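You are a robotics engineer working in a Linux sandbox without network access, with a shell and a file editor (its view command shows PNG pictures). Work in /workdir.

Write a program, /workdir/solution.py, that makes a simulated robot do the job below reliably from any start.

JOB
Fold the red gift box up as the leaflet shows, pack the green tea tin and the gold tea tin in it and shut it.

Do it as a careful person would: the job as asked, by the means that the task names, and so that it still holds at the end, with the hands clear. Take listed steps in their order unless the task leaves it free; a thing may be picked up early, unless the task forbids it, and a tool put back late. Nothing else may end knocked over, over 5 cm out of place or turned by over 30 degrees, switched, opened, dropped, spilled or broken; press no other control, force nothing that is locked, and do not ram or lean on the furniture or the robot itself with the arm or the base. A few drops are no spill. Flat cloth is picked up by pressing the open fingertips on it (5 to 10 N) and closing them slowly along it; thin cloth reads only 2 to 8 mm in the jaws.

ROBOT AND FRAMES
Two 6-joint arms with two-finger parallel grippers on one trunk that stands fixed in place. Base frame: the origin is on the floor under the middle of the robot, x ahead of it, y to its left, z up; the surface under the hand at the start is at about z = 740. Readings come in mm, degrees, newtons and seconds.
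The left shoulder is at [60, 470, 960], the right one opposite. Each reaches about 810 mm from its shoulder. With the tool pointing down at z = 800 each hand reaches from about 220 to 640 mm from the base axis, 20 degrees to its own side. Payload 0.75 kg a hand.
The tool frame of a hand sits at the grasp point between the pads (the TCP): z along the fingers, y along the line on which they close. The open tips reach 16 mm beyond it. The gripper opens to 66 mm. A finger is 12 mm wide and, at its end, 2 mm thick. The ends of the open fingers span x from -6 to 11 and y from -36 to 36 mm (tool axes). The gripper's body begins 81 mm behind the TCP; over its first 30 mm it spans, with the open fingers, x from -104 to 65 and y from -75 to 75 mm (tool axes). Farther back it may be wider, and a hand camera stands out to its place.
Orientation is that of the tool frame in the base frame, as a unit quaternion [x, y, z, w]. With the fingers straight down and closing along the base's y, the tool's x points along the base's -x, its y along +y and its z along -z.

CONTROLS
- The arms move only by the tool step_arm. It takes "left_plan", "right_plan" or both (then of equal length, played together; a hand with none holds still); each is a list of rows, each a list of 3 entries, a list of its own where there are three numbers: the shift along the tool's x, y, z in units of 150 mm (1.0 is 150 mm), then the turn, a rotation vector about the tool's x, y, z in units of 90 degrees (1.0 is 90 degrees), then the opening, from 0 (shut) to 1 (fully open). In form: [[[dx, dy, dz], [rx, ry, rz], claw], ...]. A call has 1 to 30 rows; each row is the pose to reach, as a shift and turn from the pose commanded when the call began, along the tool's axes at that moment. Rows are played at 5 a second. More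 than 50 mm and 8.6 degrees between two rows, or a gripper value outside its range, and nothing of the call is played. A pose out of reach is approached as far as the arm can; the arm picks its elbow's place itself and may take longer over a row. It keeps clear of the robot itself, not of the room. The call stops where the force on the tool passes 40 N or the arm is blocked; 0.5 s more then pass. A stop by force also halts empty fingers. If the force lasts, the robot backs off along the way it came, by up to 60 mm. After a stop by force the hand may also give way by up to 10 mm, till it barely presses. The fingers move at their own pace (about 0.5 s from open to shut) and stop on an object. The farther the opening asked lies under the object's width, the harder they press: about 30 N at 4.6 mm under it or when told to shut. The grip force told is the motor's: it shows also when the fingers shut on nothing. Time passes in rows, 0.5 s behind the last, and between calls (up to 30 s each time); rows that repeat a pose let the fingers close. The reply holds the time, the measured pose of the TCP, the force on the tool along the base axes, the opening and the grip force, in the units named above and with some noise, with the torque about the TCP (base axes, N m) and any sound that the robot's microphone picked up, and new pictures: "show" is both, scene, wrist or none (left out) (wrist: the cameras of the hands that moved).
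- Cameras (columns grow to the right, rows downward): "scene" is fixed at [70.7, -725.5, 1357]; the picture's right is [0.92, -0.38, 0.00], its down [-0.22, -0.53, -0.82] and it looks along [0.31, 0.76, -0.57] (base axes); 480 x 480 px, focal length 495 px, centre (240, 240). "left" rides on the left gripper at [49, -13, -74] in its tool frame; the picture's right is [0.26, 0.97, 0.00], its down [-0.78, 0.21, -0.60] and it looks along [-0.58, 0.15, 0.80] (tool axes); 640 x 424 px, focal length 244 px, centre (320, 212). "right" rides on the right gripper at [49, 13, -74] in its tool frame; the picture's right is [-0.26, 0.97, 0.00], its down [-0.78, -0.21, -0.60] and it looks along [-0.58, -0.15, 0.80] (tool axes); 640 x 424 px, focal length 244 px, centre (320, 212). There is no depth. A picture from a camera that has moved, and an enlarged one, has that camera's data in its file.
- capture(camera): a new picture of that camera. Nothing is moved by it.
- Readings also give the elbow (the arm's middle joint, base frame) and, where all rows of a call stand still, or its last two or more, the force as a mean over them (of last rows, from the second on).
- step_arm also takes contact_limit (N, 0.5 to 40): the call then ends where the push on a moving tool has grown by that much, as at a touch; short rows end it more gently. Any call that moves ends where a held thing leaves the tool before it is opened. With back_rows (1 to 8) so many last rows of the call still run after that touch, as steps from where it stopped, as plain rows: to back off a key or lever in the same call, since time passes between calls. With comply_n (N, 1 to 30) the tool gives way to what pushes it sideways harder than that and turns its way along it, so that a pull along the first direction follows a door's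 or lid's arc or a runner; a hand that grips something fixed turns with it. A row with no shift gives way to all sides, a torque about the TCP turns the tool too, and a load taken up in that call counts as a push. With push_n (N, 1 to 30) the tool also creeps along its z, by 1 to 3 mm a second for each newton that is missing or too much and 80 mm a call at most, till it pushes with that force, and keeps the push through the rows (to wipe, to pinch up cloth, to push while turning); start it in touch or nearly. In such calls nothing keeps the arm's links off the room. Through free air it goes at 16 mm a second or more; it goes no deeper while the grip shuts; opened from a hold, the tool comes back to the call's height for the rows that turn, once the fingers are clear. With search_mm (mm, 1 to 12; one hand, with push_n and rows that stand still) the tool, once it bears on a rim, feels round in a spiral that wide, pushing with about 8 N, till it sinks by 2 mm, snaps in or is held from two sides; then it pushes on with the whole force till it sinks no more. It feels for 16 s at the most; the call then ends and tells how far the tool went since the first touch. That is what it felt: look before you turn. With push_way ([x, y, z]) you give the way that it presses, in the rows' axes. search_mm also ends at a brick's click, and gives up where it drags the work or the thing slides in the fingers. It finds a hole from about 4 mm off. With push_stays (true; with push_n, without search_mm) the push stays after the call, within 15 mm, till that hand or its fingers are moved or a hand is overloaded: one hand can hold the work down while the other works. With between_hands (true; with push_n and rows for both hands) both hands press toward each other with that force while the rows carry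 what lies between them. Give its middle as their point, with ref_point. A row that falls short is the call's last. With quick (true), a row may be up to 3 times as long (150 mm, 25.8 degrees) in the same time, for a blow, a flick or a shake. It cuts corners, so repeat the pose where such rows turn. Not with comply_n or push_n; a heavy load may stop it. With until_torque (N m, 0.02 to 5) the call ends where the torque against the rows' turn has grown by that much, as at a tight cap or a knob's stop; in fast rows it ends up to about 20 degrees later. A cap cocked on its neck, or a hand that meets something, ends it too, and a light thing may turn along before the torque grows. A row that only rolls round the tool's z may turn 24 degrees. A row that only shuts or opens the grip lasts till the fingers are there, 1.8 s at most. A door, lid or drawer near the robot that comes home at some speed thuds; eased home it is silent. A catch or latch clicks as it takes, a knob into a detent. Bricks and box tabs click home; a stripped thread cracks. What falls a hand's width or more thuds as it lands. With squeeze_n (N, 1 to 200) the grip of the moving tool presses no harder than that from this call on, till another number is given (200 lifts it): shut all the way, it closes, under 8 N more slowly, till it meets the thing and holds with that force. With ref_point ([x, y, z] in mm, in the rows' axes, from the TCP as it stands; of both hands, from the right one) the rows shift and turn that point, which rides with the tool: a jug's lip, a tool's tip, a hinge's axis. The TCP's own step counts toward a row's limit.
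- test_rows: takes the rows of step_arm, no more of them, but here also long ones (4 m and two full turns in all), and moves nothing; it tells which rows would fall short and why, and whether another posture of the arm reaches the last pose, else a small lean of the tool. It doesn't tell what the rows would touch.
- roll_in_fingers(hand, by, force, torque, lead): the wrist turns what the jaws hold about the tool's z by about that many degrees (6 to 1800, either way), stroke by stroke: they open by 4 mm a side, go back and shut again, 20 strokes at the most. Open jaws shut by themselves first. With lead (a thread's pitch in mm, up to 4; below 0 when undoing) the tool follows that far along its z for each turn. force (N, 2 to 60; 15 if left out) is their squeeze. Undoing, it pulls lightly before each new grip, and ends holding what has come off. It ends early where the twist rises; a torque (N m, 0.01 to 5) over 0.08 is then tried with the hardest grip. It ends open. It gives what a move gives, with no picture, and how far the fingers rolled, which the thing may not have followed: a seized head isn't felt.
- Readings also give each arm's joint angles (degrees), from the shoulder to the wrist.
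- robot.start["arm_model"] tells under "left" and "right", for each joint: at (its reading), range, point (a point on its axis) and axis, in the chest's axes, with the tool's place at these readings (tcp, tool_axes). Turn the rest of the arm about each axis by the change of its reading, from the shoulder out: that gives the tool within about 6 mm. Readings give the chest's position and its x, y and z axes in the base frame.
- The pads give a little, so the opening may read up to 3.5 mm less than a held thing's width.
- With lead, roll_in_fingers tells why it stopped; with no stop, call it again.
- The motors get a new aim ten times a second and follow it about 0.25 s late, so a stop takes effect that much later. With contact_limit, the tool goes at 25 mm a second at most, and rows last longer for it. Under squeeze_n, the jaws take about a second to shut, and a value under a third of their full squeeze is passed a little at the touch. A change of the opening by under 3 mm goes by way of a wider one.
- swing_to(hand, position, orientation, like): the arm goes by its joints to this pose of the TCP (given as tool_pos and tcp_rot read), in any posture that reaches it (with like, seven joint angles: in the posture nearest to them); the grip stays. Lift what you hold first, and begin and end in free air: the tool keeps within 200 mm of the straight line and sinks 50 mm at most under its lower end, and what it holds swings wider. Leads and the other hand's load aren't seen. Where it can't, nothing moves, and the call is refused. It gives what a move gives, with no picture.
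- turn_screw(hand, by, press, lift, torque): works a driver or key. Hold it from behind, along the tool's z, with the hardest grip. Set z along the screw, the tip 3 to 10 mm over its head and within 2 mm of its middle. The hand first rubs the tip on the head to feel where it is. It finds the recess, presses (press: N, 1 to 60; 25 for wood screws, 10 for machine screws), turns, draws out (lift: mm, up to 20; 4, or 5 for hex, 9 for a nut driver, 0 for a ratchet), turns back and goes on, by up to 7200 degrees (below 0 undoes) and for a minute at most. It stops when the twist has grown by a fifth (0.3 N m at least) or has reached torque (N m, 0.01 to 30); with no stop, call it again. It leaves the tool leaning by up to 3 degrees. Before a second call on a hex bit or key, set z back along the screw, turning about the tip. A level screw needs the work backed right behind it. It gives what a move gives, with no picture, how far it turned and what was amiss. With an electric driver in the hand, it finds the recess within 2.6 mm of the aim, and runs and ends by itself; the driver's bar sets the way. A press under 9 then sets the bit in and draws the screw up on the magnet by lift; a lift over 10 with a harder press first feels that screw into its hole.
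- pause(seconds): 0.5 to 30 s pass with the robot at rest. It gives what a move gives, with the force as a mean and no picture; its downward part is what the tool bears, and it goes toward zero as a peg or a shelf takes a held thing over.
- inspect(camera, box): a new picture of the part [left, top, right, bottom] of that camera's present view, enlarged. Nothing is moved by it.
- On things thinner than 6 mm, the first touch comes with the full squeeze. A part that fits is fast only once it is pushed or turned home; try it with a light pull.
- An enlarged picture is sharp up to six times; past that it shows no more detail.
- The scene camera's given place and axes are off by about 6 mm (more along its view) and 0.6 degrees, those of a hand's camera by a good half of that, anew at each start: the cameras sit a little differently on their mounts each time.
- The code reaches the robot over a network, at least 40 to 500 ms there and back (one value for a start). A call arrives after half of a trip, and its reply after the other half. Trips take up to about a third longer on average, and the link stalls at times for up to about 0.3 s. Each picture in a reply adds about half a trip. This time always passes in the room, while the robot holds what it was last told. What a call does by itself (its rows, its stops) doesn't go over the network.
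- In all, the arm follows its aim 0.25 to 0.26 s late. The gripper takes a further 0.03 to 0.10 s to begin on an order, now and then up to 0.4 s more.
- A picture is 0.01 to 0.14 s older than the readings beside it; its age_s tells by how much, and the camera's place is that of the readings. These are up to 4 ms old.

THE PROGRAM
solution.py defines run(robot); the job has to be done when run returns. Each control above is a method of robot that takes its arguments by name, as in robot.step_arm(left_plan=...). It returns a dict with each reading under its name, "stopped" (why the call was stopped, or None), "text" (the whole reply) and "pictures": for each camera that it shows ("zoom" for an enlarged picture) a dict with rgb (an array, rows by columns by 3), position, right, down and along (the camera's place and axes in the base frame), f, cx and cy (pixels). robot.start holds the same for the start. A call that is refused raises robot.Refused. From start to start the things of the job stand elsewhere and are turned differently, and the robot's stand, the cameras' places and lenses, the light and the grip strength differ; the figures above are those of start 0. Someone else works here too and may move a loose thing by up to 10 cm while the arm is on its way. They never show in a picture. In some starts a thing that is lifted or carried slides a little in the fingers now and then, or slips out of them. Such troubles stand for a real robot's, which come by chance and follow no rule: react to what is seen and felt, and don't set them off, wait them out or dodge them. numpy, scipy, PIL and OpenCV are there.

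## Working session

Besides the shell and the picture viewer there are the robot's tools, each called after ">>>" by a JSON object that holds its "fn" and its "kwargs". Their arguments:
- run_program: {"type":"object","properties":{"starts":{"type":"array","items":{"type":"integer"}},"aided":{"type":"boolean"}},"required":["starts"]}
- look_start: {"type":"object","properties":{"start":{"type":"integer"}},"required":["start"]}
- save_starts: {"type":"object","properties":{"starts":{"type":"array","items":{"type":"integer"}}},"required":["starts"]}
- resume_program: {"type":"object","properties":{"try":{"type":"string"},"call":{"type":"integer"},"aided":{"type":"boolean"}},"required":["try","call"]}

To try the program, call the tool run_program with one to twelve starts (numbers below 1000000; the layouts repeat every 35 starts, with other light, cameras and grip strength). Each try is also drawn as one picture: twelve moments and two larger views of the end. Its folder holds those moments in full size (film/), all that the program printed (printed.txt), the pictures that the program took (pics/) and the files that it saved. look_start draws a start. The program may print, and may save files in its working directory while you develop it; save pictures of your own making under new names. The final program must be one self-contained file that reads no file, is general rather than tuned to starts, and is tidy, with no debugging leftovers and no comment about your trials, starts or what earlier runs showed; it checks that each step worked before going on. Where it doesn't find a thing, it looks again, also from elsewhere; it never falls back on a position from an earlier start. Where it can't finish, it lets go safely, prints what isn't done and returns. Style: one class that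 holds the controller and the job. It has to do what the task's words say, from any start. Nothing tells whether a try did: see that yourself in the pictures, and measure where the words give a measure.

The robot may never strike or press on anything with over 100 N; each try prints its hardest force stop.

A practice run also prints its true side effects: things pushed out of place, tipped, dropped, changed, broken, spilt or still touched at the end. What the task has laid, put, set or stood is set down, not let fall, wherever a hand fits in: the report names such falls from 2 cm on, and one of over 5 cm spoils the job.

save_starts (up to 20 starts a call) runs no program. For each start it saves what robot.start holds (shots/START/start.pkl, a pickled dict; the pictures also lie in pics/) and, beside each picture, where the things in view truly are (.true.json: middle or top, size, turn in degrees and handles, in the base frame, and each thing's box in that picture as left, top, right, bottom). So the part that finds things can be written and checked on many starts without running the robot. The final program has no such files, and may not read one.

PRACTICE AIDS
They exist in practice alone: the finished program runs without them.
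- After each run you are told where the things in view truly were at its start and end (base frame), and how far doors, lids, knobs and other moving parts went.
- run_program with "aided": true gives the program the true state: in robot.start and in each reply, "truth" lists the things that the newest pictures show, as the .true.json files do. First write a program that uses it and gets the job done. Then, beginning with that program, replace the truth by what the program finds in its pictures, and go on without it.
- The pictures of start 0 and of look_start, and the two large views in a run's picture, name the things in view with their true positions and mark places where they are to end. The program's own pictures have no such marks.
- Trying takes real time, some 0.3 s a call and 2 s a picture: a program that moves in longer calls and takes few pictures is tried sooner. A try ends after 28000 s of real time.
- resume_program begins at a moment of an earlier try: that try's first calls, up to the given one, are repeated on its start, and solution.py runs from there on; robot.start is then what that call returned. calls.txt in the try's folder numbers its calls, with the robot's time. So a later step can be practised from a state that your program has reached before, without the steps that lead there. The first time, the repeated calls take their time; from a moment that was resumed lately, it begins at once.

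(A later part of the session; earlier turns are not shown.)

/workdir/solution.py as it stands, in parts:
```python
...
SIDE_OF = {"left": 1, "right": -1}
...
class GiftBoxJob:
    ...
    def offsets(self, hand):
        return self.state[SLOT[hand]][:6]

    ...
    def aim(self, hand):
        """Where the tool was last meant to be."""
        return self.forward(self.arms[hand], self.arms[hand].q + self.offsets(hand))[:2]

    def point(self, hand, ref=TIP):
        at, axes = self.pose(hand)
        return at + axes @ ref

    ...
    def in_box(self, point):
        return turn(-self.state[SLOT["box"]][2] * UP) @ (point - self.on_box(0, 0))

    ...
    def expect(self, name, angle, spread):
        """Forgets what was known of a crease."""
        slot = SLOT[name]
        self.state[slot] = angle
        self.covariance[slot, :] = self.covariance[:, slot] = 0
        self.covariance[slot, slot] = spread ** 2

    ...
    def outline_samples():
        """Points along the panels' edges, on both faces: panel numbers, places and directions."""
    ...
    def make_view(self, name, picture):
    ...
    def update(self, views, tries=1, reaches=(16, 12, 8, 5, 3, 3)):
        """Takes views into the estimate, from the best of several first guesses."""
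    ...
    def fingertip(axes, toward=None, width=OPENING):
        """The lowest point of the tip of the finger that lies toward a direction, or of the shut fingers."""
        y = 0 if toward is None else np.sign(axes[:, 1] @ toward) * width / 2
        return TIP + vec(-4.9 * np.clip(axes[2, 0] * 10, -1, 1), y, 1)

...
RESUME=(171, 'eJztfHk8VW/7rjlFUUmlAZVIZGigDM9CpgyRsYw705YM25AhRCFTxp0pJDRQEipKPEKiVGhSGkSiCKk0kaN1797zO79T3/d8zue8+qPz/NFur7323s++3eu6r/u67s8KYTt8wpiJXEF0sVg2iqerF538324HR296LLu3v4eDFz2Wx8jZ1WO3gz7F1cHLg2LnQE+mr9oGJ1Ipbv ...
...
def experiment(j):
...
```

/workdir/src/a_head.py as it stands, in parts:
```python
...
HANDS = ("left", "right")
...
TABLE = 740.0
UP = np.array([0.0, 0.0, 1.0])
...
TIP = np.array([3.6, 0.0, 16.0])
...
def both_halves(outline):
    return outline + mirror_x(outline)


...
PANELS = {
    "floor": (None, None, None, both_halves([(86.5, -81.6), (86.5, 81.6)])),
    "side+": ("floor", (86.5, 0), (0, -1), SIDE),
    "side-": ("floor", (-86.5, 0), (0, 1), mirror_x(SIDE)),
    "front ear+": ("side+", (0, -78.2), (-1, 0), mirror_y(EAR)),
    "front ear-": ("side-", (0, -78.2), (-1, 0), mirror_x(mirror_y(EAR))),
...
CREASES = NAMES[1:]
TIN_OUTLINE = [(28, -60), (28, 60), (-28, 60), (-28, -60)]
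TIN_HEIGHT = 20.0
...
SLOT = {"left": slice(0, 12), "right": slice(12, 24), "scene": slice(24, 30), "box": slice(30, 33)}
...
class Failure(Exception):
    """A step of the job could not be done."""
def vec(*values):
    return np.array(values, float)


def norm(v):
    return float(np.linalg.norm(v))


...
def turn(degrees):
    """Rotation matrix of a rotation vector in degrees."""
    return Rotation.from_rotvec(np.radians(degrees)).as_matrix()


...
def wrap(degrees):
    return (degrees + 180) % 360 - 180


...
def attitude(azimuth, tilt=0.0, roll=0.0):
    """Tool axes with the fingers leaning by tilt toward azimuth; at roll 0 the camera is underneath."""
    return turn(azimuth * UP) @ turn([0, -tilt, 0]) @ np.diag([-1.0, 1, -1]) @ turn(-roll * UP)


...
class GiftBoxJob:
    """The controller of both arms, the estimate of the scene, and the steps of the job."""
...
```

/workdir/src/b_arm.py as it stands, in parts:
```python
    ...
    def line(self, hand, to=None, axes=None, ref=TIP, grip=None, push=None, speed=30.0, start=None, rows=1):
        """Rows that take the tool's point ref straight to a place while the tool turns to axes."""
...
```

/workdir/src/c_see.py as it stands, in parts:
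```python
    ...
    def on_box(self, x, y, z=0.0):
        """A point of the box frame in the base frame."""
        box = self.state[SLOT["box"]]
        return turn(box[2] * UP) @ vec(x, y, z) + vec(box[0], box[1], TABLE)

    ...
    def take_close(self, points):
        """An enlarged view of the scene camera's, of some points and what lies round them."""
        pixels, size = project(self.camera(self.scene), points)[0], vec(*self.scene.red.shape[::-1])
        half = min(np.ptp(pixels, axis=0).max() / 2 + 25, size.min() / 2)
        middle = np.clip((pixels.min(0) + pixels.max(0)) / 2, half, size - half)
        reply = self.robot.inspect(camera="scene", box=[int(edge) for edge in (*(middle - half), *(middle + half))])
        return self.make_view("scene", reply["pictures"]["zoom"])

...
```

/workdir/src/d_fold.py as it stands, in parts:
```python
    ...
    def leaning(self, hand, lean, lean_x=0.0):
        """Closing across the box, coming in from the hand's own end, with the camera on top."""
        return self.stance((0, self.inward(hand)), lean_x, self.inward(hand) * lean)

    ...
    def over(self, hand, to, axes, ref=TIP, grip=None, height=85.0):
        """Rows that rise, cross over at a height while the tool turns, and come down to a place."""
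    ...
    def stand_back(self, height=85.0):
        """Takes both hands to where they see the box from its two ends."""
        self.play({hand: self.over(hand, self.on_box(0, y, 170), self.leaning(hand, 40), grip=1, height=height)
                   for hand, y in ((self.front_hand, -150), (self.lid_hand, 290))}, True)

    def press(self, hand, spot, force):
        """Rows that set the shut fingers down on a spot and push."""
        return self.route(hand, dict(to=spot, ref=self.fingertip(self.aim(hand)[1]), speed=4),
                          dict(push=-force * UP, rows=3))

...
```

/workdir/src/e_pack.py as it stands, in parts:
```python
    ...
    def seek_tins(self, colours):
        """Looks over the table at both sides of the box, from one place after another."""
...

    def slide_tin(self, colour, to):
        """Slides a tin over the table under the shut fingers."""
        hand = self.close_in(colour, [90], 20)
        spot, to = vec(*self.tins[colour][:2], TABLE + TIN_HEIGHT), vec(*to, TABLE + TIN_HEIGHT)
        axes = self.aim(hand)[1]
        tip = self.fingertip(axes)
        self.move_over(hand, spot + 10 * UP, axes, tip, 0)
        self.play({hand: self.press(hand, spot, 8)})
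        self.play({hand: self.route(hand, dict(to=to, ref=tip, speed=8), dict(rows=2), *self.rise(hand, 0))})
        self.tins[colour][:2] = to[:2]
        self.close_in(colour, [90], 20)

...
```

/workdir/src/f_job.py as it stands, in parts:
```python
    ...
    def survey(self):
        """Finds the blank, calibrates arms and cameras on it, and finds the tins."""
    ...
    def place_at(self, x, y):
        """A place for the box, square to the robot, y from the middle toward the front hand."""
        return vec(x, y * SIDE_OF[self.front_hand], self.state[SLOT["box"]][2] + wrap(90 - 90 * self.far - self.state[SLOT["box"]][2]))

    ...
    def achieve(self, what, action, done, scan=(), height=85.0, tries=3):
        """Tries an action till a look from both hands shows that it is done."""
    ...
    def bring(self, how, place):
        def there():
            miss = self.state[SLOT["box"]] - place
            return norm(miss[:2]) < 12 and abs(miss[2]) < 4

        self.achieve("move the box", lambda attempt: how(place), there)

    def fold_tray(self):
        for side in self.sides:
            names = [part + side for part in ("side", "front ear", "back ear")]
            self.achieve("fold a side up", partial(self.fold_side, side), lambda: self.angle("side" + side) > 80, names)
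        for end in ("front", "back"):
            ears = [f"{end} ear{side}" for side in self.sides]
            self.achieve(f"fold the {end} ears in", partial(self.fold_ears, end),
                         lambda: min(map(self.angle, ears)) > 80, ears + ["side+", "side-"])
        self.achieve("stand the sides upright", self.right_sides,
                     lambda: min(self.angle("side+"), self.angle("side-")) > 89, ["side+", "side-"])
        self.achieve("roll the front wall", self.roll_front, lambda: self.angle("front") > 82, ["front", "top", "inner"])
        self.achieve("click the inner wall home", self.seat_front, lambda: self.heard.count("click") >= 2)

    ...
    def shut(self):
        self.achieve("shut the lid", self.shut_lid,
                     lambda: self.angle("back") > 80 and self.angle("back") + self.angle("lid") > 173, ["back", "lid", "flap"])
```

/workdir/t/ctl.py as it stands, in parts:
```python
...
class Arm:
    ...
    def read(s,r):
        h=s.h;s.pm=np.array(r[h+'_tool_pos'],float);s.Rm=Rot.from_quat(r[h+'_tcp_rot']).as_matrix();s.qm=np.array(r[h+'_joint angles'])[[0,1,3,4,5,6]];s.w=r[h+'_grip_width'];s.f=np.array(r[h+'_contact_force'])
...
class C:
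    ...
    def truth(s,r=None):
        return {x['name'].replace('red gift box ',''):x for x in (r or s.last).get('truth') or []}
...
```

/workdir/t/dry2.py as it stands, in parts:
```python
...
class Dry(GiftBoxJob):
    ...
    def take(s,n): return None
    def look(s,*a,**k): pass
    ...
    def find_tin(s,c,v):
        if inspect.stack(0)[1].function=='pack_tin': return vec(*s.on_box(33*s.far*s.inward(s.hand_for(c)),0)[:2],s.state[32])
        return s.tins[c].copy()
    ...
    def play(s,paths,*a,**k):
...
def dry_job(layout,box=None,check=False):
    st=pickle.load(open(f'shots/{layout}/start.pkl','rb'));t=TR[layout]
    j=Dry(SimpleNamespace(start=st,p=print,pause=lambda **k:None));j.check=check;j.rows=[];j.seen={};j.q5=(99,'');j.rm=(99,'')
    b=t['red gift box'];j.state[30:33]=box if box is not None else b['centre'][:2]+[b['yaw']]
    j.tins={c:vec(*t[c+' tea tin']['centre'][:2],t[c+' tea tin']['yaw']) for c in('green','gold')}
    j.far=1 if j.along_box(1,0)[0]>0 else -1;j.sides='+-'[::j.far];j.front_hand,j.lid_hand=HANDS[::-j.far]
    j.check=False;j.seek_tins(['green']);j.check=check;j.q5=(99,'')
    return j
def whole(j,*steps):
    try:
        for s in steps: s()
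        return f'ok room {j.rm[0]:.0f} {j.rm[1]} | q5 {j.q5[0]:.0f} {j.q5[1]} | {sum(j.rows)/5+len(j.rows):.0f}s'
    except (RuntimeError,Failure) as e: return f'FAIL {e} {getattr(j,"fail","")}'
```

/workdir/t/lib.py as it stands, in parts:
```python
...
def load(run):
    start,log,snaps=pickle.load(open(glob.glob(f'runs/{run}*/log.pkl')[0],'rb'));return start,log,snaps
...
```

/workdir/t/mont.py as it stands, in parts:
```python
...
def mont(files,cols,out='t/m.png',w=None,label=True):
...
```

View /workdir/t/m.png

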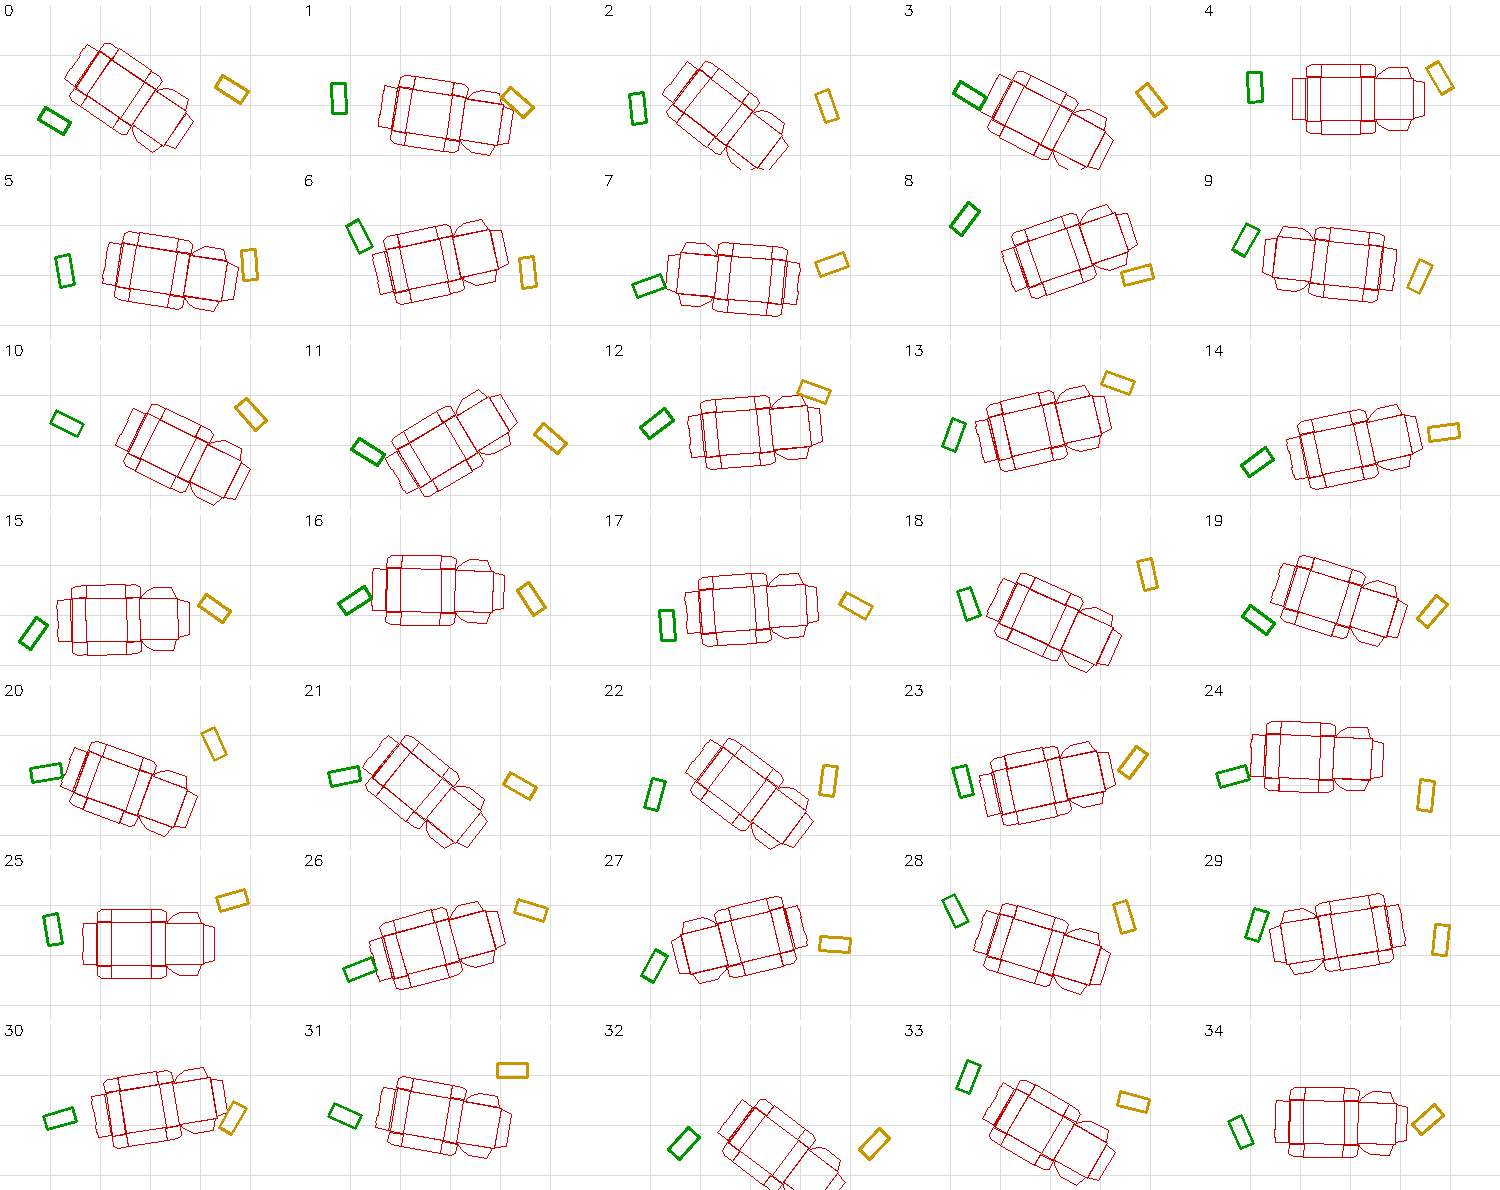

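```bash
cd /workdir && df -h . | tail -1; du -sh runs; d=$(ls -d runs/* | tail -1); ls $d $d/pics | head -40; head -5 $d/calls.txt; cat $d/pics/*.json | head -30; free -g
```

```text
/dev/vda        252G  2.3G   79G   3% /
713M	runs
runs/051_start4:
calls.txt
film
film.png
log.pkl
out.txt
pics
printed.txt
solution.py

runs/051_start4/pics:
215_left.json
215_left.png
217_left.json
217_left.png
219_right.json
219_right.png
221_left.json
221_left.png
223_left.json
223_left.png
225_left.json
225_left.png
227_left.json
227_left.png
229_left.json
229_left.png
231_left.json
231_left.png
233_left.json
233_left.png
236_left.json
236_left.png
239_left.json
239_left.png
242_left.json
242_left.png
1 2.7 s step_arm
2 2.8 s capture
3 4.5 s capture
4 9.7 s step_arm
5 9.8 s capture
{"position": [349.1, 322.8, 927.5], "right": [-0.2246, 0.6391, -0.7356], "down": [0.8047, 0.5474, 0.2299], "along": [0.5496, -0.5403, -0.6372], "f": 244.4, "cx": 320.0, "cy": 212.0, "age_s": 0.044}{"position": [346.6, 269.3, 916.2], "right": [-0.2142, 0.6433, -0.7351], "down": [0.8083, 0.5392, 0.2363], "along": [0.5483, -0.5436, -0.6355], "f": 244.4, "cx": 320.0, "cy": 212.0, "age_s": 0.032}{"position": [381.7, -47.0, 808.2], "right": [-0.9511, 0.2232, 0.2137], "down": [0.2401, 0.0983, 0.9658], "along": [0.1946, 0.9698, -0.1471], "f": 244.4, "cx": 320.0, "cy": 212.0, "age_s": 0.022}{"position": [346.3, 265.3, 913.2], "right": [-0.218, 0.6451, -0.7323], "down": [0.8082, 0.54, 0.2351], "along": [0.5471, -0.5406, -0.639], "f": 244.4, "cx": 320.0, "cy": 212.0, "age_s": 0.032}{"position": [346.4, 262.7, 903.5], "right": [-0.2116, 0.6416, -0.7372], "down": [0.8095, 0.5378, 0.2356], "along": [0.5476, -0.5469, -0.6332], "f": 244.4, "cx": 320.0, "cy": 212.0, "age_s": 0.055}{"position": [346.4, 262.7, 892.4], "right":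 [-0.2133, 0.642, -0.7364], "down": [0.8107, 0.5369, 0.2332], "along": [0.5452, -0.5473, -0.6351], "f": 244.4, "cx": 320.0, "cy": 212.0, "age_s": 0.024}{"position": [346.2, 264.6, 885.0], "right": [-0.2141, 0.6421, -0.736], "down": [0.8127, 0.5351, 0.2304], "along": [0.5418, -0.5489, -0.6365], "f": 244.4, "cx": 320.0, "cy": 212.0, "age_s": 0.036}{"position": [346.3, 265.6, 876.7], "right": [-0.2152, 0.6425, -0.7355], "down": [0.8128, 0.5353, 0.2297], "along": [0.5413, -0.5484, -0.6374], "f": 244.4, "cx": 320.0, "cy": 212.0, "age_s": 0.039}{"position": [346.2, 266.3, 868.6], "right": [-0.2158, 0.6427, -0.7352], "down": [0.8128, 0.5354, 0.2295], "along": [0.5411, -0.5481, -0.6379], "f": 244.4, "cx": 320.0, "cy": 212.0, "age_s": 0.051}{"position": [348.5, 288.3, 913.9], "right": [-0.2117, 0.6431, -0.736], "down": [0.8093, 0.5376, 0.237], "along": [0.548, -0.5454, -0.6342], "f": 244.4, "cx": 320.0, "cy": 212.0, "age_s": 0.03}{"position": [346.3, 245.2, 857.6], "right": [-0.2079, 0.6449, -0.7354], "down": [0.8104, 0.5346, 0.2397], "along": [0.5477, -0.5462, -0.6337], "f": 244.4, "cx": 320.0, "cy": 212.0, "age_s": 0.024}{"position": [348.3, 288.2, 942.4], "right": [-0.208, 0.646, -0.7345], "down": [0.8098, 0.5348, 0.2412], "along": [0.5486, -0.5446, -0.6343], "f": 244.4, "cx": 320.0, "cy": 212.0, "age_s": 0.04}{"position": [347.9, 289.2, 944.5], "right": [-0.2061, 0.6447, -0.736], "down": [0.8089, 0.5355, 0.2426], "along": [0.5505, -0.5454, -0.632], "f": 244.4, "cx": 320.0, "cy": 212.0, "age_s": 0.056}               total        used        free      shared  buff/cache   available
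Mem:               3           0           3           0           0           3
Swap:              0           0           0
```

```bash
cd /workdir && python3 - <<'E'
s=open('src/f_job.py').read()
s=s.replace('''    def fold_tray(self):
''','''    def way_out(self, colour, place, margin):
        """The shortest slide that takes a tin out of the way of the blank to a place, and of the hands there."""
        start, tin = self.state[SLOT["box"]], self.tins[colour]
        blank = np.vstack([panel[3] for panel in PANELS.values()])
        swept = np.vstack([outline @ turn(yaw * UP)[:2, :2].T + [x, y] for outline, (x, y, yaw) in
                           ((blank, start), (blank, (start + place) / 2), (np.array(WORKING_ROOM), place))])
        needed = cv2.convexHull(swept.astype(np.float32))
        outline = (TIN_OUTLINE + margin * np.sign(TIN_OUTLINE)) @ turn(tin[2] * UP)[:2, :2].T + tin[:2]
        for length in range(0, 400, 10):
            for angle in np.radians([0, 30, -30, 60, -60]):
                slide = length * vec(np.sin(angle), np.cos(angle) * np.sign(tin[1] - start[1]))
                if (min(tin[0], 430) <= tin[0] + slide[0] <= max(tin[0], 520)
                        and cv2.intersectConvexConvex(needed, (outline + slide).astype(np.float32))[0] == 0):
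                    return slide
        raise Failure(f"there is no room for the {colour} tin")

    def lay_out(self):
        """Brings the blank to where both hands reach all of it; tins in its way are slid aside first."""
        self.work_x = np.clip(self.state[SLOT["box"]][0], 370, 400)
        place = min((self.place_at(self.work_x, y) for y in (40, 50, 30, 60, 20, 70, 10, 0)),
                    key=lambda place: sum(norm(self.way_out(colour, place, 0)) ** 1.5
                                          + 200 * self.way_out(colour, place, 0).any() for colour in self.tins))
        for colour in self.tins:
            self.achieve(f"slide the {colour} tin aside",
                         lambda attempt: self.slide_tin(colour, self.way_out(colour, place, 10)),
                         lambda: not self.way_out(colour, place, 0).any())
        self.bring(self.drag_blank, place)

    def fold_tray(self):
''')
s+='''
    def run(self):
        """Does the job; where that fails, lets go and tells what is left."""
        stages = [("find the blank and the tins", self.survey), ("lay the blank out", self.lay_out),
                  ("fold the tray", self.fold_tray), ("fold the lid", self.fold_lid),
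                  ("pack the tins", self.pack), ("shut the box", self.shut)]
        for number, (_, stage) in enumerate(stages):
            try:
                stage()
            except (Failure, self.robot.Refused) as trouble:
                print(f"Could not {trouble}. Not done: {', '.join(name for name, _ in stages[number:])}.")
                return
        print("The box is folded, packed and shut.")
'''
open('src/f_job.py','w').write(s)
s=open('src/e_pack.py').read()
s=s.replace('def slide_tin(self, colour, to):','def slide_tin(self, colour, slide):')
s=s.replace('''        spot, to = vec(*self.tins[colour][:2], TABLE + TIN_HEIGHT), vec(*to, TABLE + TIN_HEIGHT)
        axes = self.aim(hand)[1]
        tip = self.fingertip(axes)
''','''        spot, axes = vec(*self.tins[colour][:2], TABLE + TIN_HEIGHT), self.aim(hand)[1]
        to, tip = spot + [*slide, 0], self.fingertip(axes)
''')
open('src/e_pack.py','w').write(s)
s=open('src/a_head.py').read()
s=s.replace('''TIN_OUTLINE =''','''WORKING_ROOM = both_halves([(60, -240), (165, -200), (165, 270), (80, 342)])
TIN_OUTLINE =''',1)
open('src/a_head.py','w').write(s)
E
cat > src/z_tail.py <<'E'


def run(robot):
    GiftBoxJob(robot).run()
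E
cat > t/dev.py <<'E'

# ---- development aids
import pickle, base64, zlib, time, traceback, builtins
np.set_printoptions(precision=1, suppress=True, linewidth=200)
NAME={'right side':'side+','left side':'side-','right front ear':'front ear+','left front ear':'front ear-','right back ear':'back ear+','left back ear':'back ear-','front wall':'front','wall top':'top','inner wall':'inner','back wall':'back','lid':'lid','right lid wing':'wing+','left lid wing':'wing-','lid flap':'flap'}
SHORT={n:''.join(w[0] for w in n.split())+n[-1] if n[-1] in '+-' else n for n in CREASES}
OVERRIDE=True
def truth_of(r):
    T={x['name'].replace('red gift box ',''):x for x in r.get('truth') or []};b=T.get('red gift box')
    return (b['centre'][:2]+[b['yaw'],b['tilt']] if b else None),{NAME[k]:v['now'] for k,v in T.items() if k in NAME},T
def pack_view(v):
    p=dict(v.picture);p['rgb']=cv2.imencode('.png',p['rgb'])[1]
    return dict(name=v.name,picture=p,q=getattr(v,'q',None),width=getattr(v,'width',None),n=getattr(v,'n',0))
def unpack_view(j,d):
    p=dict(d['picture']);p['rgb']=cv2.imdecode(p['rgb'],1);v=j.make_view(d['name'],p);v.q,v.width,v.n=d['q'],d['width'],d['n'];return v
class Spy:
    def __init__(s,robot,n=0):
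        s.r=robot;s.start=robot.start;s.n=n;s.Refused=robot.Refused;s.job=None;s.out=open('out.txt','w');s.log=open('log.pkl','wb');s.truth={};s.last={};s.clock=0
    def p(s,*a): builtins.print(f'[{s.n}]',*a,file=s.out,flush=True)
    def keep(s,*a): pickle.dump((s.n,*a),s.log);s.log.flush()
    def __getattr__(s,name):
        def f(**k):
            r=getattr(s.r,name)(**k);s.n+=1;s.last=r;s.clock=r.get('clock',s.clock)
            for l in r['text'].split('\n'):
                if name in('step_arm','pause') and not l.startswith(('left_','right_','chest','clock','left joints','right joints','truth')): s.p('  >',l[:220])
            if r.get('truth') and r.get('pictures'): s.truth.update({x['name']:x for x in r['truth']})
            return r
        return f
    def snap(s,tag=''):
        s.keep('snap',pickle.dumps({k:v for k,v in s.job.__dict__.items() if k not in('robot','outline','scene')}),pack_view(s.job.scene));s.p('SNAP',tag,f't={s.clock:.0f}')
def print(*a,**k):
    if SPY: SPY[0].p('PRINT',*a)
    builtins.print(*a,**k)
SPY=[]
def angles(a): return ' '.join(f'{SHORT[n]}={a[n]:.0f}' for n in CREASES if n in a and abs(a[n])>1.5)
def est(j): j.robot.p('   E',j.state[SLOT['box']],angles({n:j.angle(n) for n in CREASES}))
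def judge(j,override=True):
    """compares the estimate with the truth seen since truth was cleared"""
    b,a,T=truth_of({'truth':list(j.robot.truth.values())})
    if not a: est(j);return
    d=j.state[SLOT['box']]-b[:3] if b else np.zeros(3);d[2]=wrap(d[2]);bad=[]
    j.robot.p('   T',b,angles(a),'| err',d,angles({n:j.angle(n)-v for n,v in a.items() if abs(j.angle(n)-v)>3}))
    if norm(d[:2])>7 or abs(d[2])>2.5:
        bad.append('box')
        if OVERRIDE and override: j.state[SLOT['box']]-=d
    for n,v in a.items():
        if abs(j.angle(n)-v)>12:
            bad.append(n)
            if OVERRIDE and override: j.expect(n,v,3)
    if bad: j.robot.p('   VISION MISS',bad)
def wrap_dev():
    G=GiftBoxJob;look,find_tin,achieve,take,take_close,survey=G.look,G.find_tin,G.achieve,G.take,G.take_close,G.survey
    def w_take(j,n): v=take(j,n);v.n=j.robot.n;j.robot.keep('view',pack_view(v),j.robot.last.get('truth'));return v
    def w_close(j,P): v=take_close(j,P);v.n=j.robot.n;j.robot.keep('view',pack_view(v),j.robot.last.get('truth'));return v
    def w_look(j,*h,**k):
        before=(j.state.copy(),j.covariance.copy());j.robot.truth={};t=time.process_time();V=look(j,*h,**k)
        j.robot.keep('look',before,h,k,[v.n for v in V],list(j.robot.truth.values()),j.state.copy());judge(j);return V
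    def w_tin(j,c,V):
        f=find_tin(j,c,V);t=j.robot.truth.get(c+' tea tin');j.robot.keep('tin',c,[v.n for v in V],j.state.copy(),t,f)
        if t:
            tp=vec(*t['centre'][:2],t['yaw']);d=None if f is None else vec(*(f-tp)[:2],wrap(2*(f-tp)[2])/2)
            j.robot.p('   TIN',c,t['centre'],t['yaw'],t['tilt'],'err',d,'' if d is not None and norm(d[:2])<8 and abs(d[2])<5 else 'TIN MISS')
        else: j.robot.p('   TIN',c,f)
        return f
    def w_achieve(j,what,action,done,*a,**k):
        def act(attempt):
            j.robot.snap(f'{what} #{attempt}');action(attempt)
        return achieve(j,what,act,done,*a,**k)
    def w_survey(j):
        survey(j);judge(j);j.robot.p('   offsets',*[j.offsets(h) for h in HANDS])
    G.look,G.find_tin,G.achieve,G.take,G.take_close,G.survey=w_look,w_tin,w_achieve,w_take,w_close,w_survey
def where(j,h,ref=TIP,tag=''):
    at,ax=j.aim(h);j.robot.p(tag,h,'box',j.in_box(j.point(h,ref)),'aim',j.in_box(at+ax@ref),'q',j.arms[h].read_q.round(0),'w',j.arms[h].width)
def begin(robot):
    wrap_dev();spy=Spy(robot,RESUME[0] if RESUME else 0);SPY.append(spy);j=GiftBoxJob.__new__(GiftBoxJob)
    if RESUME:
        j.__dict__.update(pickle.loads(zlib.decompress(base64.b64decode(RESUME[1]))));j.robot=spy;j.outline=j.outline_samples()
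        p=dict(RESUME[2]);p['rgb']=np.zeros((480,480,3),'u1');j.scene=j.make_view('scene',p)
    else:
        j.__init__(spy);spy.keep('start',robot.start)
    spy.job=j;return j
def run(robot):
    j=begin(robot)
    try: experiment(j)
    except Exception: j.robot.p(traceback.format_exc()[-900:])
    j.robot.snap('end');j.robot.p('cpu',time.process_time())
def cheat(j,cam='left'):
    j.robot.truth={};v=j.take(cam);judge(j,False);return v
def miss(j,h,tip):
    at,ax=j.aim(h);return j.point(h,tip)-at-ax@tip
def rep(j,h,tip,tag):
    if 'DRY' in globals(): return
    o=HANDS[1-HANDS.index(h)];R=turn(-j.state[SLOT['box']][2]*UP)
    j.robot.p(tag,'tip',j.in_box(j.point(h,tip)),'miss',R@miss(j,h,tip),'other',R@miss(j,o,TIP),'F',R@np.array(j.robot.last.get(h+'_contact_force',[0,0,0])),'w',j.arms[h].width)
E
cat > t/build.py <<'E'
# build.py EXPERIMENT [RUN CALL] | build.py final
import sys,glob,pickle,base64,zlib,numpy as np
sys.path.insert(0,'t');from logs import records
src=''.join(open(f).read() for f in sorted(glob.glob('src/[a-y]_*.py')))
if sys.argv[1]=='final': open('solution.py','w').write(src+open('src/z_tail.py').read());sys.exit()
res=None
if len(sys.argv)>2:
    snaps={r[0]:r for r in records(sys.argv[2]) if r[1]=='snap'};n=int(sys.argv[3]) if len(sys.argv)>3 else max(snaps)
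    pic={k:np.asarray(v).tolist() for k,v in snaps[n][3]['picture'].items() if k!='rgb'}
    res=(n,base64.b64encode(zlib.compress(snaps[n][2])).decode(),pic);print('resume',glob.glob(f'runs/{sys.argv[2]}*')[0],n)
open('solution.py','w').write(src+open('t/dev.py').read()+f'RESUME={res!r}\n'+open(f't/{sys.argv[1]}.py').read())
E
cat > t/logs.py <<'E'
import pickle,glob
def records(run):
    f=open(glob.glob(f'runs/{run}*/log.pkl')[0],'rb')
    while True:
        try: yield pickle.load(f)
        except (EOFError,pickle.UnpicklingError): return
E
cat > t/w.py <<'E'
# w.py RUN COLS WIDTH [12l 13s | l | all | 10-20]
import sys,pickle,glob,cv2;sys.path.insert(0,'t');from mont import mont;from logs import records
ims=[];A=sys.argv[4:];R=[tuple(map(int,a.split('-'))) for a in A if '-' in a]
for r in records(sys.argv[1]):
    if r[1]!='view': continue
    n,c=r[0],r[2]['name']
    if {f'{n}{c[0]}',str(n),'all',c[0]}&set(A) or any(a<=n<=b for a,b in R):
        im=cv2.imdecode(r[2]['picture']['rgb'],1);cv2.putText(im,f'{n}{c[0]}',(3,22),0,.8,(0,255,255),2);ims.append(im)
mont(ims,int(sys.argv[2]),w=int(sys.argv[3]) or None)
E
echo 'def experiment(j): j.run()' > t/all.py
cat > t/q.py <<'E'
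exec(open('t/dry2.py').read())
for L in (map(int,sys.argv[1:]) if sys.argv[1:] else range(35)):
    j=dry_job(L,check=False);t0={c:v.copy() for c,v in j.tins.items()};b0=j.state[30:33].copy()
    r=whole(j,j.lay_out);print(L,b0,'->',j.state[30:33],{c:(j.tins[c]-t0[c])[:2].round() .tolist() for c in t0 if norm(j.tins[c]-t0[c])},r,flush=True)
E
python3 t/q.py
```

```text
0 [465. 137. 146.] -> [465. 137. 146.] {'gold': [0.0, -30.0]} FAIL reach right stand_back<lay_out
1 [364.  83. 171.] -> [370.  70. 180.] {'gold': [40.0, -69.0]} ok room 20 seek_tins<dry_job | q5 17 slide_tin<lay_out | 56s
2 [389. 148. 142.] -> [389.  70. 180.] {'gold': [0.0, -30.0]} ok room 11 seek_tins<dry_job | q5 9 slide_tin<lay_out | 56s
3 [358.  69. 152.] -> [370.   0. 180.] {} ok room 24 seek_tins<dry_job | q5 33 drag_blank<bring<lay_out | 30s
4 [423.  35. 180.] -> [400.  40. 180.] {} ok room 23 hold<drag_blank<bring<lay_out | q5 36 drag_blank<bring<lay_out | 28s
5 [419. -14. 171.] -> [400.  40. 180.] {} ok room 23 hold<drag_blank<bring<lay_out | q5 36 drag_blank<bring<lay_out | 29s
6 [ 443.  105. -168.] -> [ 400.   70. -180.] {} ok room 13 hold<drag_blank<bring<lay_out | q5 32 drag_blank<bring<lay_out | 29s
7 [382.   0.  -5.] -> [382. -20.   0.] {} ok room 23 seek_tins<dry_job | q5 35 drag_blank<bring<lay_out | 28s
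8 [ 477.  -16. -161.] -> [ 400.   60. -180.] {'gold': [0.0, -50.0]} ok room 8 hold<drag_blank<bring<lay_out | q5 22 close_in<slide_tin<lay_out | 63s
9 [441.  14.  -6.] -> [400.   0.   0.] {'gold': [0.0, -30.0]} ok room 22 hold<drag_blank<bring<lay_out | q5 29 slide_tin<lay_out | 52s
10 [387. -73. 154.] -> [387.  30. 180.] {} ok room 15 hold<drag_blank<bring<lay_out | q5 27 hold<drag_blank<bring<lay_out | 30s
11 [ 375.   49. -149.] -> [ 375.   20. -180.] {} ok room 20 hold<drag_blank<bring<lay_out | q5 28 hold<drag_blank<bring<lay_out | 28s
12 [ 450.   48. -175.] -> [ 400.   40. -180.] {} ok room 17 hold<drag_blank<bring<lay_out | q5 36 drag_blank<bring<lay_out | 30s
13 [ 455.   92. -167.] -> [ 400.   40. -180.] {} ok room 12 hold<drag_blank<bring<lay_out | q5 31 drag_blank<bring<lay_out | 30s
14 [ 382.   48. -168.] -> [ 382.   40. -180.] {} ok room 24 hold<drag_blank<bring<lay_out | q5 31 hold<drag_blank<bring<lay_out | 27sTraceback (most recent call last):
  File "/workdir/t/q.py", line 3, in <module>
    j=dry_job(L,check=False);t0={c:v.copy() for c,v in j.tins.items()};b0=j.state[30:33].copy()
  File "<string>", line 51, in dry_job
  File "<string>", line 1035, in seek_tins
  File "<string>", line 26, in play
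Failure: reach
```

```bash
cd /workdir && python3 - <<'E'
s=open('src/d_fold.py').read()
old=s[s.index('        self.play({hand: self.over(hand, self.on_box(0, y, 170), self.leaning(hand, 40), grip=1, height=height)'):s.index('    def press(')]
s=s.replace(old,'''        x, y, _ = self.state[SLOT["box"]]
        self.play({hand: self.over(hand, vec(np.clip(x, 360, 410), y + SIDE_OF[hand] * away, TABLE + 170),
                                   attitude(-90 * SIDE_OF[hand], 40, 180), grip=1, height=height)
                   for hand, away in ((self.front_hand, 150), (self.lid_hand, 290))}, True)

''')
open('src/d_fold.py','w').write(s)
s=open('src/f_job.py').read()
old=s[s.index('        for colour in self.tins:\n            self.achieve(f"slide'):s.index('        self.bring(self.drag_blank, place)')]
s=s.replace(old,'''        for colour in list(self.tins) * 3:
            if self.way_out(colour, place, 0).any():
                self.slide_tin(colour, self.way_out(colour, place, 10))
''')
open('src/f_job.py','w').write(s)
s=open('t/dry2.py').read()
s=s.replace("j.check=False;j.seek_tins(['green'])","""j.check=False
    for x,y,z,az,tilt,roll in SURVEY: j.play({h:j.line(h,vec(x,s*y+j.on_box(0,65)[1]/2,z),attitude(s*az,tilt,s*roll)) for h,s in SIDE_OF.items()},True)
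    j.seek_tins(['green'])""")
open('t/dry2.py','w').write(s)
E
cat > t/q.py <<'E'
exec(open('t/dry2.py').read())
for L in (map(int,sys.argv[1:]) if sys.argv[1:] else range(35)):
    try: j=dry_job(L,check=False)
    except Failure: print(L,'survey fails');continue
    t0={c:v.copy() for c,v in j.tins.items()};b0=j.state[30:33].copy()
    r=whole(j,j.lay_out);print(L,b0,'->',j.state[30:33],{c:(j.tins[c]-t0[c])[:2].round() .tolist() for c in t0 if norm(j.tins[c]-t0[c])},r,flush=True)
E
python3 t/q.py
```

```text
0 [465. 137. 146.] -> [400.  70. 180.] {'gold': [0.0, -30.0]} ok room 13 hold<drag_blank<bring<lay_out | q5 28 slide_tin<lay_out | 58s
1 [364.  83. 171.] -> [370.  70. 180.] {'gold': [40.0, -69.0]} ok room 23 dry_job | q5 17 slide_tin<lay_out | 57s
2 [389. 148. 142.] -> [389.  70. 180.] {'gold': [0.0, -30.0]} ok room 14 hold<drag_blank<bring<lay_out | q5 9 slide_tin<lay_out | 58s
3 [358.  69. 152.] -> [370.   0. 180.] {} ok room 24 dry_job | q5 33 drag_blank<bring<lay_out | 42s
4 [423.  35. 180.] -> [400.  40. 180.] {} ok room 23 dry_job | q5 36 drag_blank<bring<lay_out | 40s
5 [419. -14. 171.] -> [400.  40. 180.] {} ok room 20 dry_job | q5 36 drag_blank<bring<lay_out | 42s
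6 [ 443.  105. -168.] -> [ 400.   70. -180.] {} ok room 13 hold<drag_blank<bring<lay_out | q5 32 drag_blank<bring<lay_out | 42s
7 [382.   0.  -5.] -> [382. -20.   0.] {} ok room 20 dry_job | q5 35 drag_blank<bring<lay_out | 41s
8 [ 477.  -16. -161.] -> [ 400.   60. -180.] {'gold': [0.0, -50.0]} ok room 17 hold<drag_blank<bring<lay_out | q5 22 close_in<slide_tin<lay_out | 67s
9 [441.  14.  -6.] -> [400.   0.   0.] {'gold': [0.0, -30.0]} ok room 19 dry_job | q5 29 slide_tin<lay_out | 57s
10 [387. -73. 154.] -> [387.  30. 180.] {} ok room 15 hold<drag_blank<bring<lay_out | q5 27 hold<drag_blank<bring<lay_out | 43s
11 [ 375.   49. -149.] -> [ 375.   20. -180.] {} ok room 20 hold<drag_blank<bring<lay_out | q5 28 hold<drag_blank<bring<lay_out | 41s
12 [ 450.   48. -175.] -> [ 400.   40. -180.] {} ok room 17 hold<drag_blank<bring<lay_out | q5 36 drag_blank<bring<lay_out | 44s
13 [ 455.   92. -167.] -> [ 400.   40. -180.] {} ok room 12 hold<drag_blank<bring<lay_out | q5 31 drag_blank<bring<lay_out | 42s
14 [ 382.   48. -168.] -> [ 382.   40. -180.] {} ok room 23 dry_job | q5 31 hold<drag_blank<bring<lay_out | 40s
15 [ 380.  175. -179.] -> [ 380.   70. -180.] {'gold': [45.0, -78.0]} ok room 7 dry_job | q5 21 slide_tin<lay_out | 61s
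16 [498. 116. 179.] -> [400.  70. 180.] {} ok room 7 hold<drag_blank<bring<lay_out | q5 34 drag_blank<bring<lay_out | 43s
17 [ 421.   61. -176.] -> [ 400.   40. -180.] {} ok room 20 hold<drag_blank<bring<lay_out | q5 36 drag_blank<bring<lay_out | 41s
18 [392.  44. 156.] -> [392.  30. 180.] {} ok room 23 dry_job | q5 35 drag_blank<bring<lay_out | 41s
19 [472. 107. 163.] -> [400.  50. 180.] {'gold': [0.0, -40.0]} ok room 9 hold<drag_blank<bring<lay_out | q5 31 slide_tin<lay_out | 59s
20 [405. 147. 160.] -> [400.  70. 180.] {} ok room 12 hold<drag_blank<bring<lay_out | q5 34 drag_blank<bring<lay_out | 43s
21 [412. 149. 141.] -> [400.  70. 180.] {'gold': [0.0, -80.0]} ok room 11 hold<drag_blank<bring<lay_out | q5 20 slide_tin<lay_out | 60s
22 [401.  52. 143.] -> [400.  70. 180.] {} ok room 22 drag_blank<bring<lay_out | q5 34 drag_blank<bring<lay_out | 41s
23 [ 396.   77. -168.] -> [ 396.   60. -180.] {'gold': [0.0, -30.0]} ok room 19 hold<drag_blank<bring<lay_out | q5 32 hold<drag_blank<bring<lay_out | 56s
24 [512. 201. 178.] -> [400.  70. 180.] {'gold': [0.0, -20.0]} ok room 8 hold<drag_blank<bring<lay_out | q5 17 slide_tin<lay_out | 59s
25 [ 444.   74. -180.] -> [ 400.   40. -180.] {} ok room 16 hold<drag_blank<bring<lay_out | q5 36 drag_blank<bring<lay_out | 41s
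26 [ 425.  115. -165.] -> [ 400.   40. -180.] {} ok room 7 hold<drag_blank<bring<lay_out | q5 34 hold<drag_blank<bring<lay_out | 43s
27 [472. -23.  14.] -> [400. -30.   0.] {} ok room 19 hold<drag_blank<bring<lay_out | q5 36 drag_blank<bring<lay_out | 42s
28 [441.  95. 163.] -> [400.  60. 180.] {} ok room 16 hold<drag_blank<bring<lay_out | q5 35 drag_blank<bring<lay_out | 42s
29 [489. -18.   9.] -> [400. -40.   0.] {} ok room 16 hold<drag_blank<bring<lay_out | q5 36 drag_blank<bring<lay_out | 43s
30 [ 463.   29. -171.] -> [ 400.   40. -180.] {'gold': [0.0, -50.0]} ok room 17 hold<drag_blank<bring<lay_out | q5 25 slide_tin<lay_out | 58s
31 [436.  92. 170.] -> [400.  40. 180.] {} ok room 16 hold<drag_blank<bring<lay_out | q5 36 drag_blank<bring<lay_out | 42s
32 [318. -75. 143.] -> [370.   0. 180.] {'green': [0.0, 60.0]} ok room 16 dry_job | q5 7 slide_tin<lay_out | 59s
33 [400.  60. 150.] -> [400.  70. 180.] {'gold': [0.0, -20.0]} ok room 22 drag_blank<bring<lay_out | q5 34 drag_blank<bring<lay_out | 56s
34 [410. 104. 179.] -> [400.  70. 180.] {'gold': [0.0, -40.0]} ok room 16 hold<drag_blank<bring<lay_out | q5 34 drag_blank<bring<lay_out | 58s
```

```bash
cd /workdir && cat > t/q.py <<'E'
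exec(open('t/dry2.py').read())
for L in (map(int,sys.argv[1:]) if sys.argv[1:] else range(35)):
    try: j=dry_job(L,check=False)
    except Failure: print(L,'survey fails');continue
    r=whole(j,j.lay_out,j.fold_tray,j.fold_lid,j.pack,j.shut);print(L,r,flush=True)
E
export OMP_NUM_THREADS=1; time (python3 t/q.py $(seq 0 2 34) > t/q0.txt & python3 t/q.py $(seq 1 2 34) > t/q1.txt; wait); cat t/q0.txt t/q1.txt | sort -n
```

```text
0 ok room 5 fold_ear<fold_ears<fold_tray | q5 20 swing<fold_up<fold_wing<fold_lid | 656s
pack the gold tin: reach
pack the gold tin: reach
pack the gold tin: reach
pack the gold tin: reach
1 ok room 9 shut_lid<shut | q5 10 pick_tin<pack_tin<pack | 654s
2 ok room 7 fold_ear<fold_ears<fold_tray | q5 7 pick_tin<pack_tin<pack | 654s
3 ok room 9 shut_lid<shut | q5 14 swing<fold_up<fold_side<fold_tray | 641s
4 ok room 8 fold_ear<fold_ears<fold_tray | q5 18 pick_tin<pack_tin<pack | 637s
5 ok room 8 fold_ear<fold_ears<fold_tray | q5 18 swing<fold_up<fold_side<fold_tray | 638s
6 ok room 5 fold_ear<fold_ears<fold_tray | q5 20 swing<fold_up<fold_wing<fold_lid | 638s
7 ok room 10 shut_lid<shut | q5 16 swing<fold_up<fold_side<fold_tray | 641s
8 ok room 6 fold_ear<fold_ears<fold_tray | q5 20 swing<fold_up<fold_side<fold_tray | 665s
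9 ok room 8 swing<fold_up<fold_side<fold_tray | q5 16 swing<fold_up<fold_side<fold_tray | 655s
10 ok room 10 shut_lid<shut | q5 17 swing<fold_up<fold_side<fold_tray | 642s
11 ok room 9 shut_lid<shut | q5 16 swing<fold_up<fold_side<fold_tray | 640s
12 FAIL right pack_tin<pack right pack_tin<pack
13 FAIL right pick_tin<pack_tin<pack right pick_tin<pack_tin<pack
14 ok room 10 shut_lid<shut | q5 14 pick_tin<pack_tin<pack | 640s
15 ok room 7 dry_job | q5 13 pick_tin<pack_tin<pack | 659s
16 ok room 5 fold_ear<fold_ears<fold_tray | q5 20 swing<fold_up<fold_wing<fold_lid | 640s
17 ok room 8 fold_ear<fold_ears<fold_tray | q5 14 pick_tin<pack_tin<pack | 639s
18 ok room 10 fold_ear<fold_ears<fold_tray | q5 17 swing<fold_up<fold_side<fold_tray | 638s
19 ok room 8 fold_ear<fold_ears<fold_tray | q5 19 swing<fold_up<fold_side<fold_tray | 656s
20 ok room 5 fold_ear<fold_ears<fold_tray | q5 20 swing<fold_up<fold_wing<fold_lid | 641s
21 ok room 4 fold_ear<fold_ears<fold_tray | q5 20 swing<fold_up<fold_wing<fold_lid | 660s
22 ok room 5 fold_ear<fold_ears<fold_tray | q5 4 pick_tin<pack_tin<pack | 637s
23 ok room 7 fold_ear<fold_ears<fold_tray | q5 19 swing<fold_up<fold_side<fold_tray | 652s
24 ok room 5 fold_ear<fold_ears<fold_tray | q5 17 slide_tin<lay_out | 657s
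25 FAIL right pack_tin<pack right pack_tin<pack
26 ok room 7 hold<drag_blank<bring<lay_out | q5 18 swing<fold_up<fold_side<fold_tray | 642s
27 ok room 9 fold_ear<fold_ears<fold_tray | q5 14 pick_tin<pack_tin<pack | 641s
28 ok room 6 fold_ear<fold_ears<fold_tray | q5 20 swing<fold_up<fold_side<fold_tray | 638s
29 ok room 9 fold_ear<fold_ears<fold_tray | q5 18 swing<fold_up<fold_side<fold_tray | 639s
30 ok room 8 fold_ear<fold_ears<fold_tray | q5 18 swing<fold_up<fold_side<fold_tray | 656s
31 FAIL right pack_tin<pack right pack_tin<pack
32 ok room 9 shut_lid<shut | q5 6 pick_tin<pack_tin<pack | 657s
33 ok room 5 fold_ear<fold_ears<fold_tray | q5 20 swing<fold_up<fold_wing<fold_lid | 654s
34 ok room 5 fold_ear<fold_ears<fold_tray | q5 13 pick_tin<pack_tin<pack | 654s
real	5m9.258s
user	9m44.318s
sys	0m0.802s
```

```bash
cd /workdir && python3 t/build.py all
```

```text
(no output)
```

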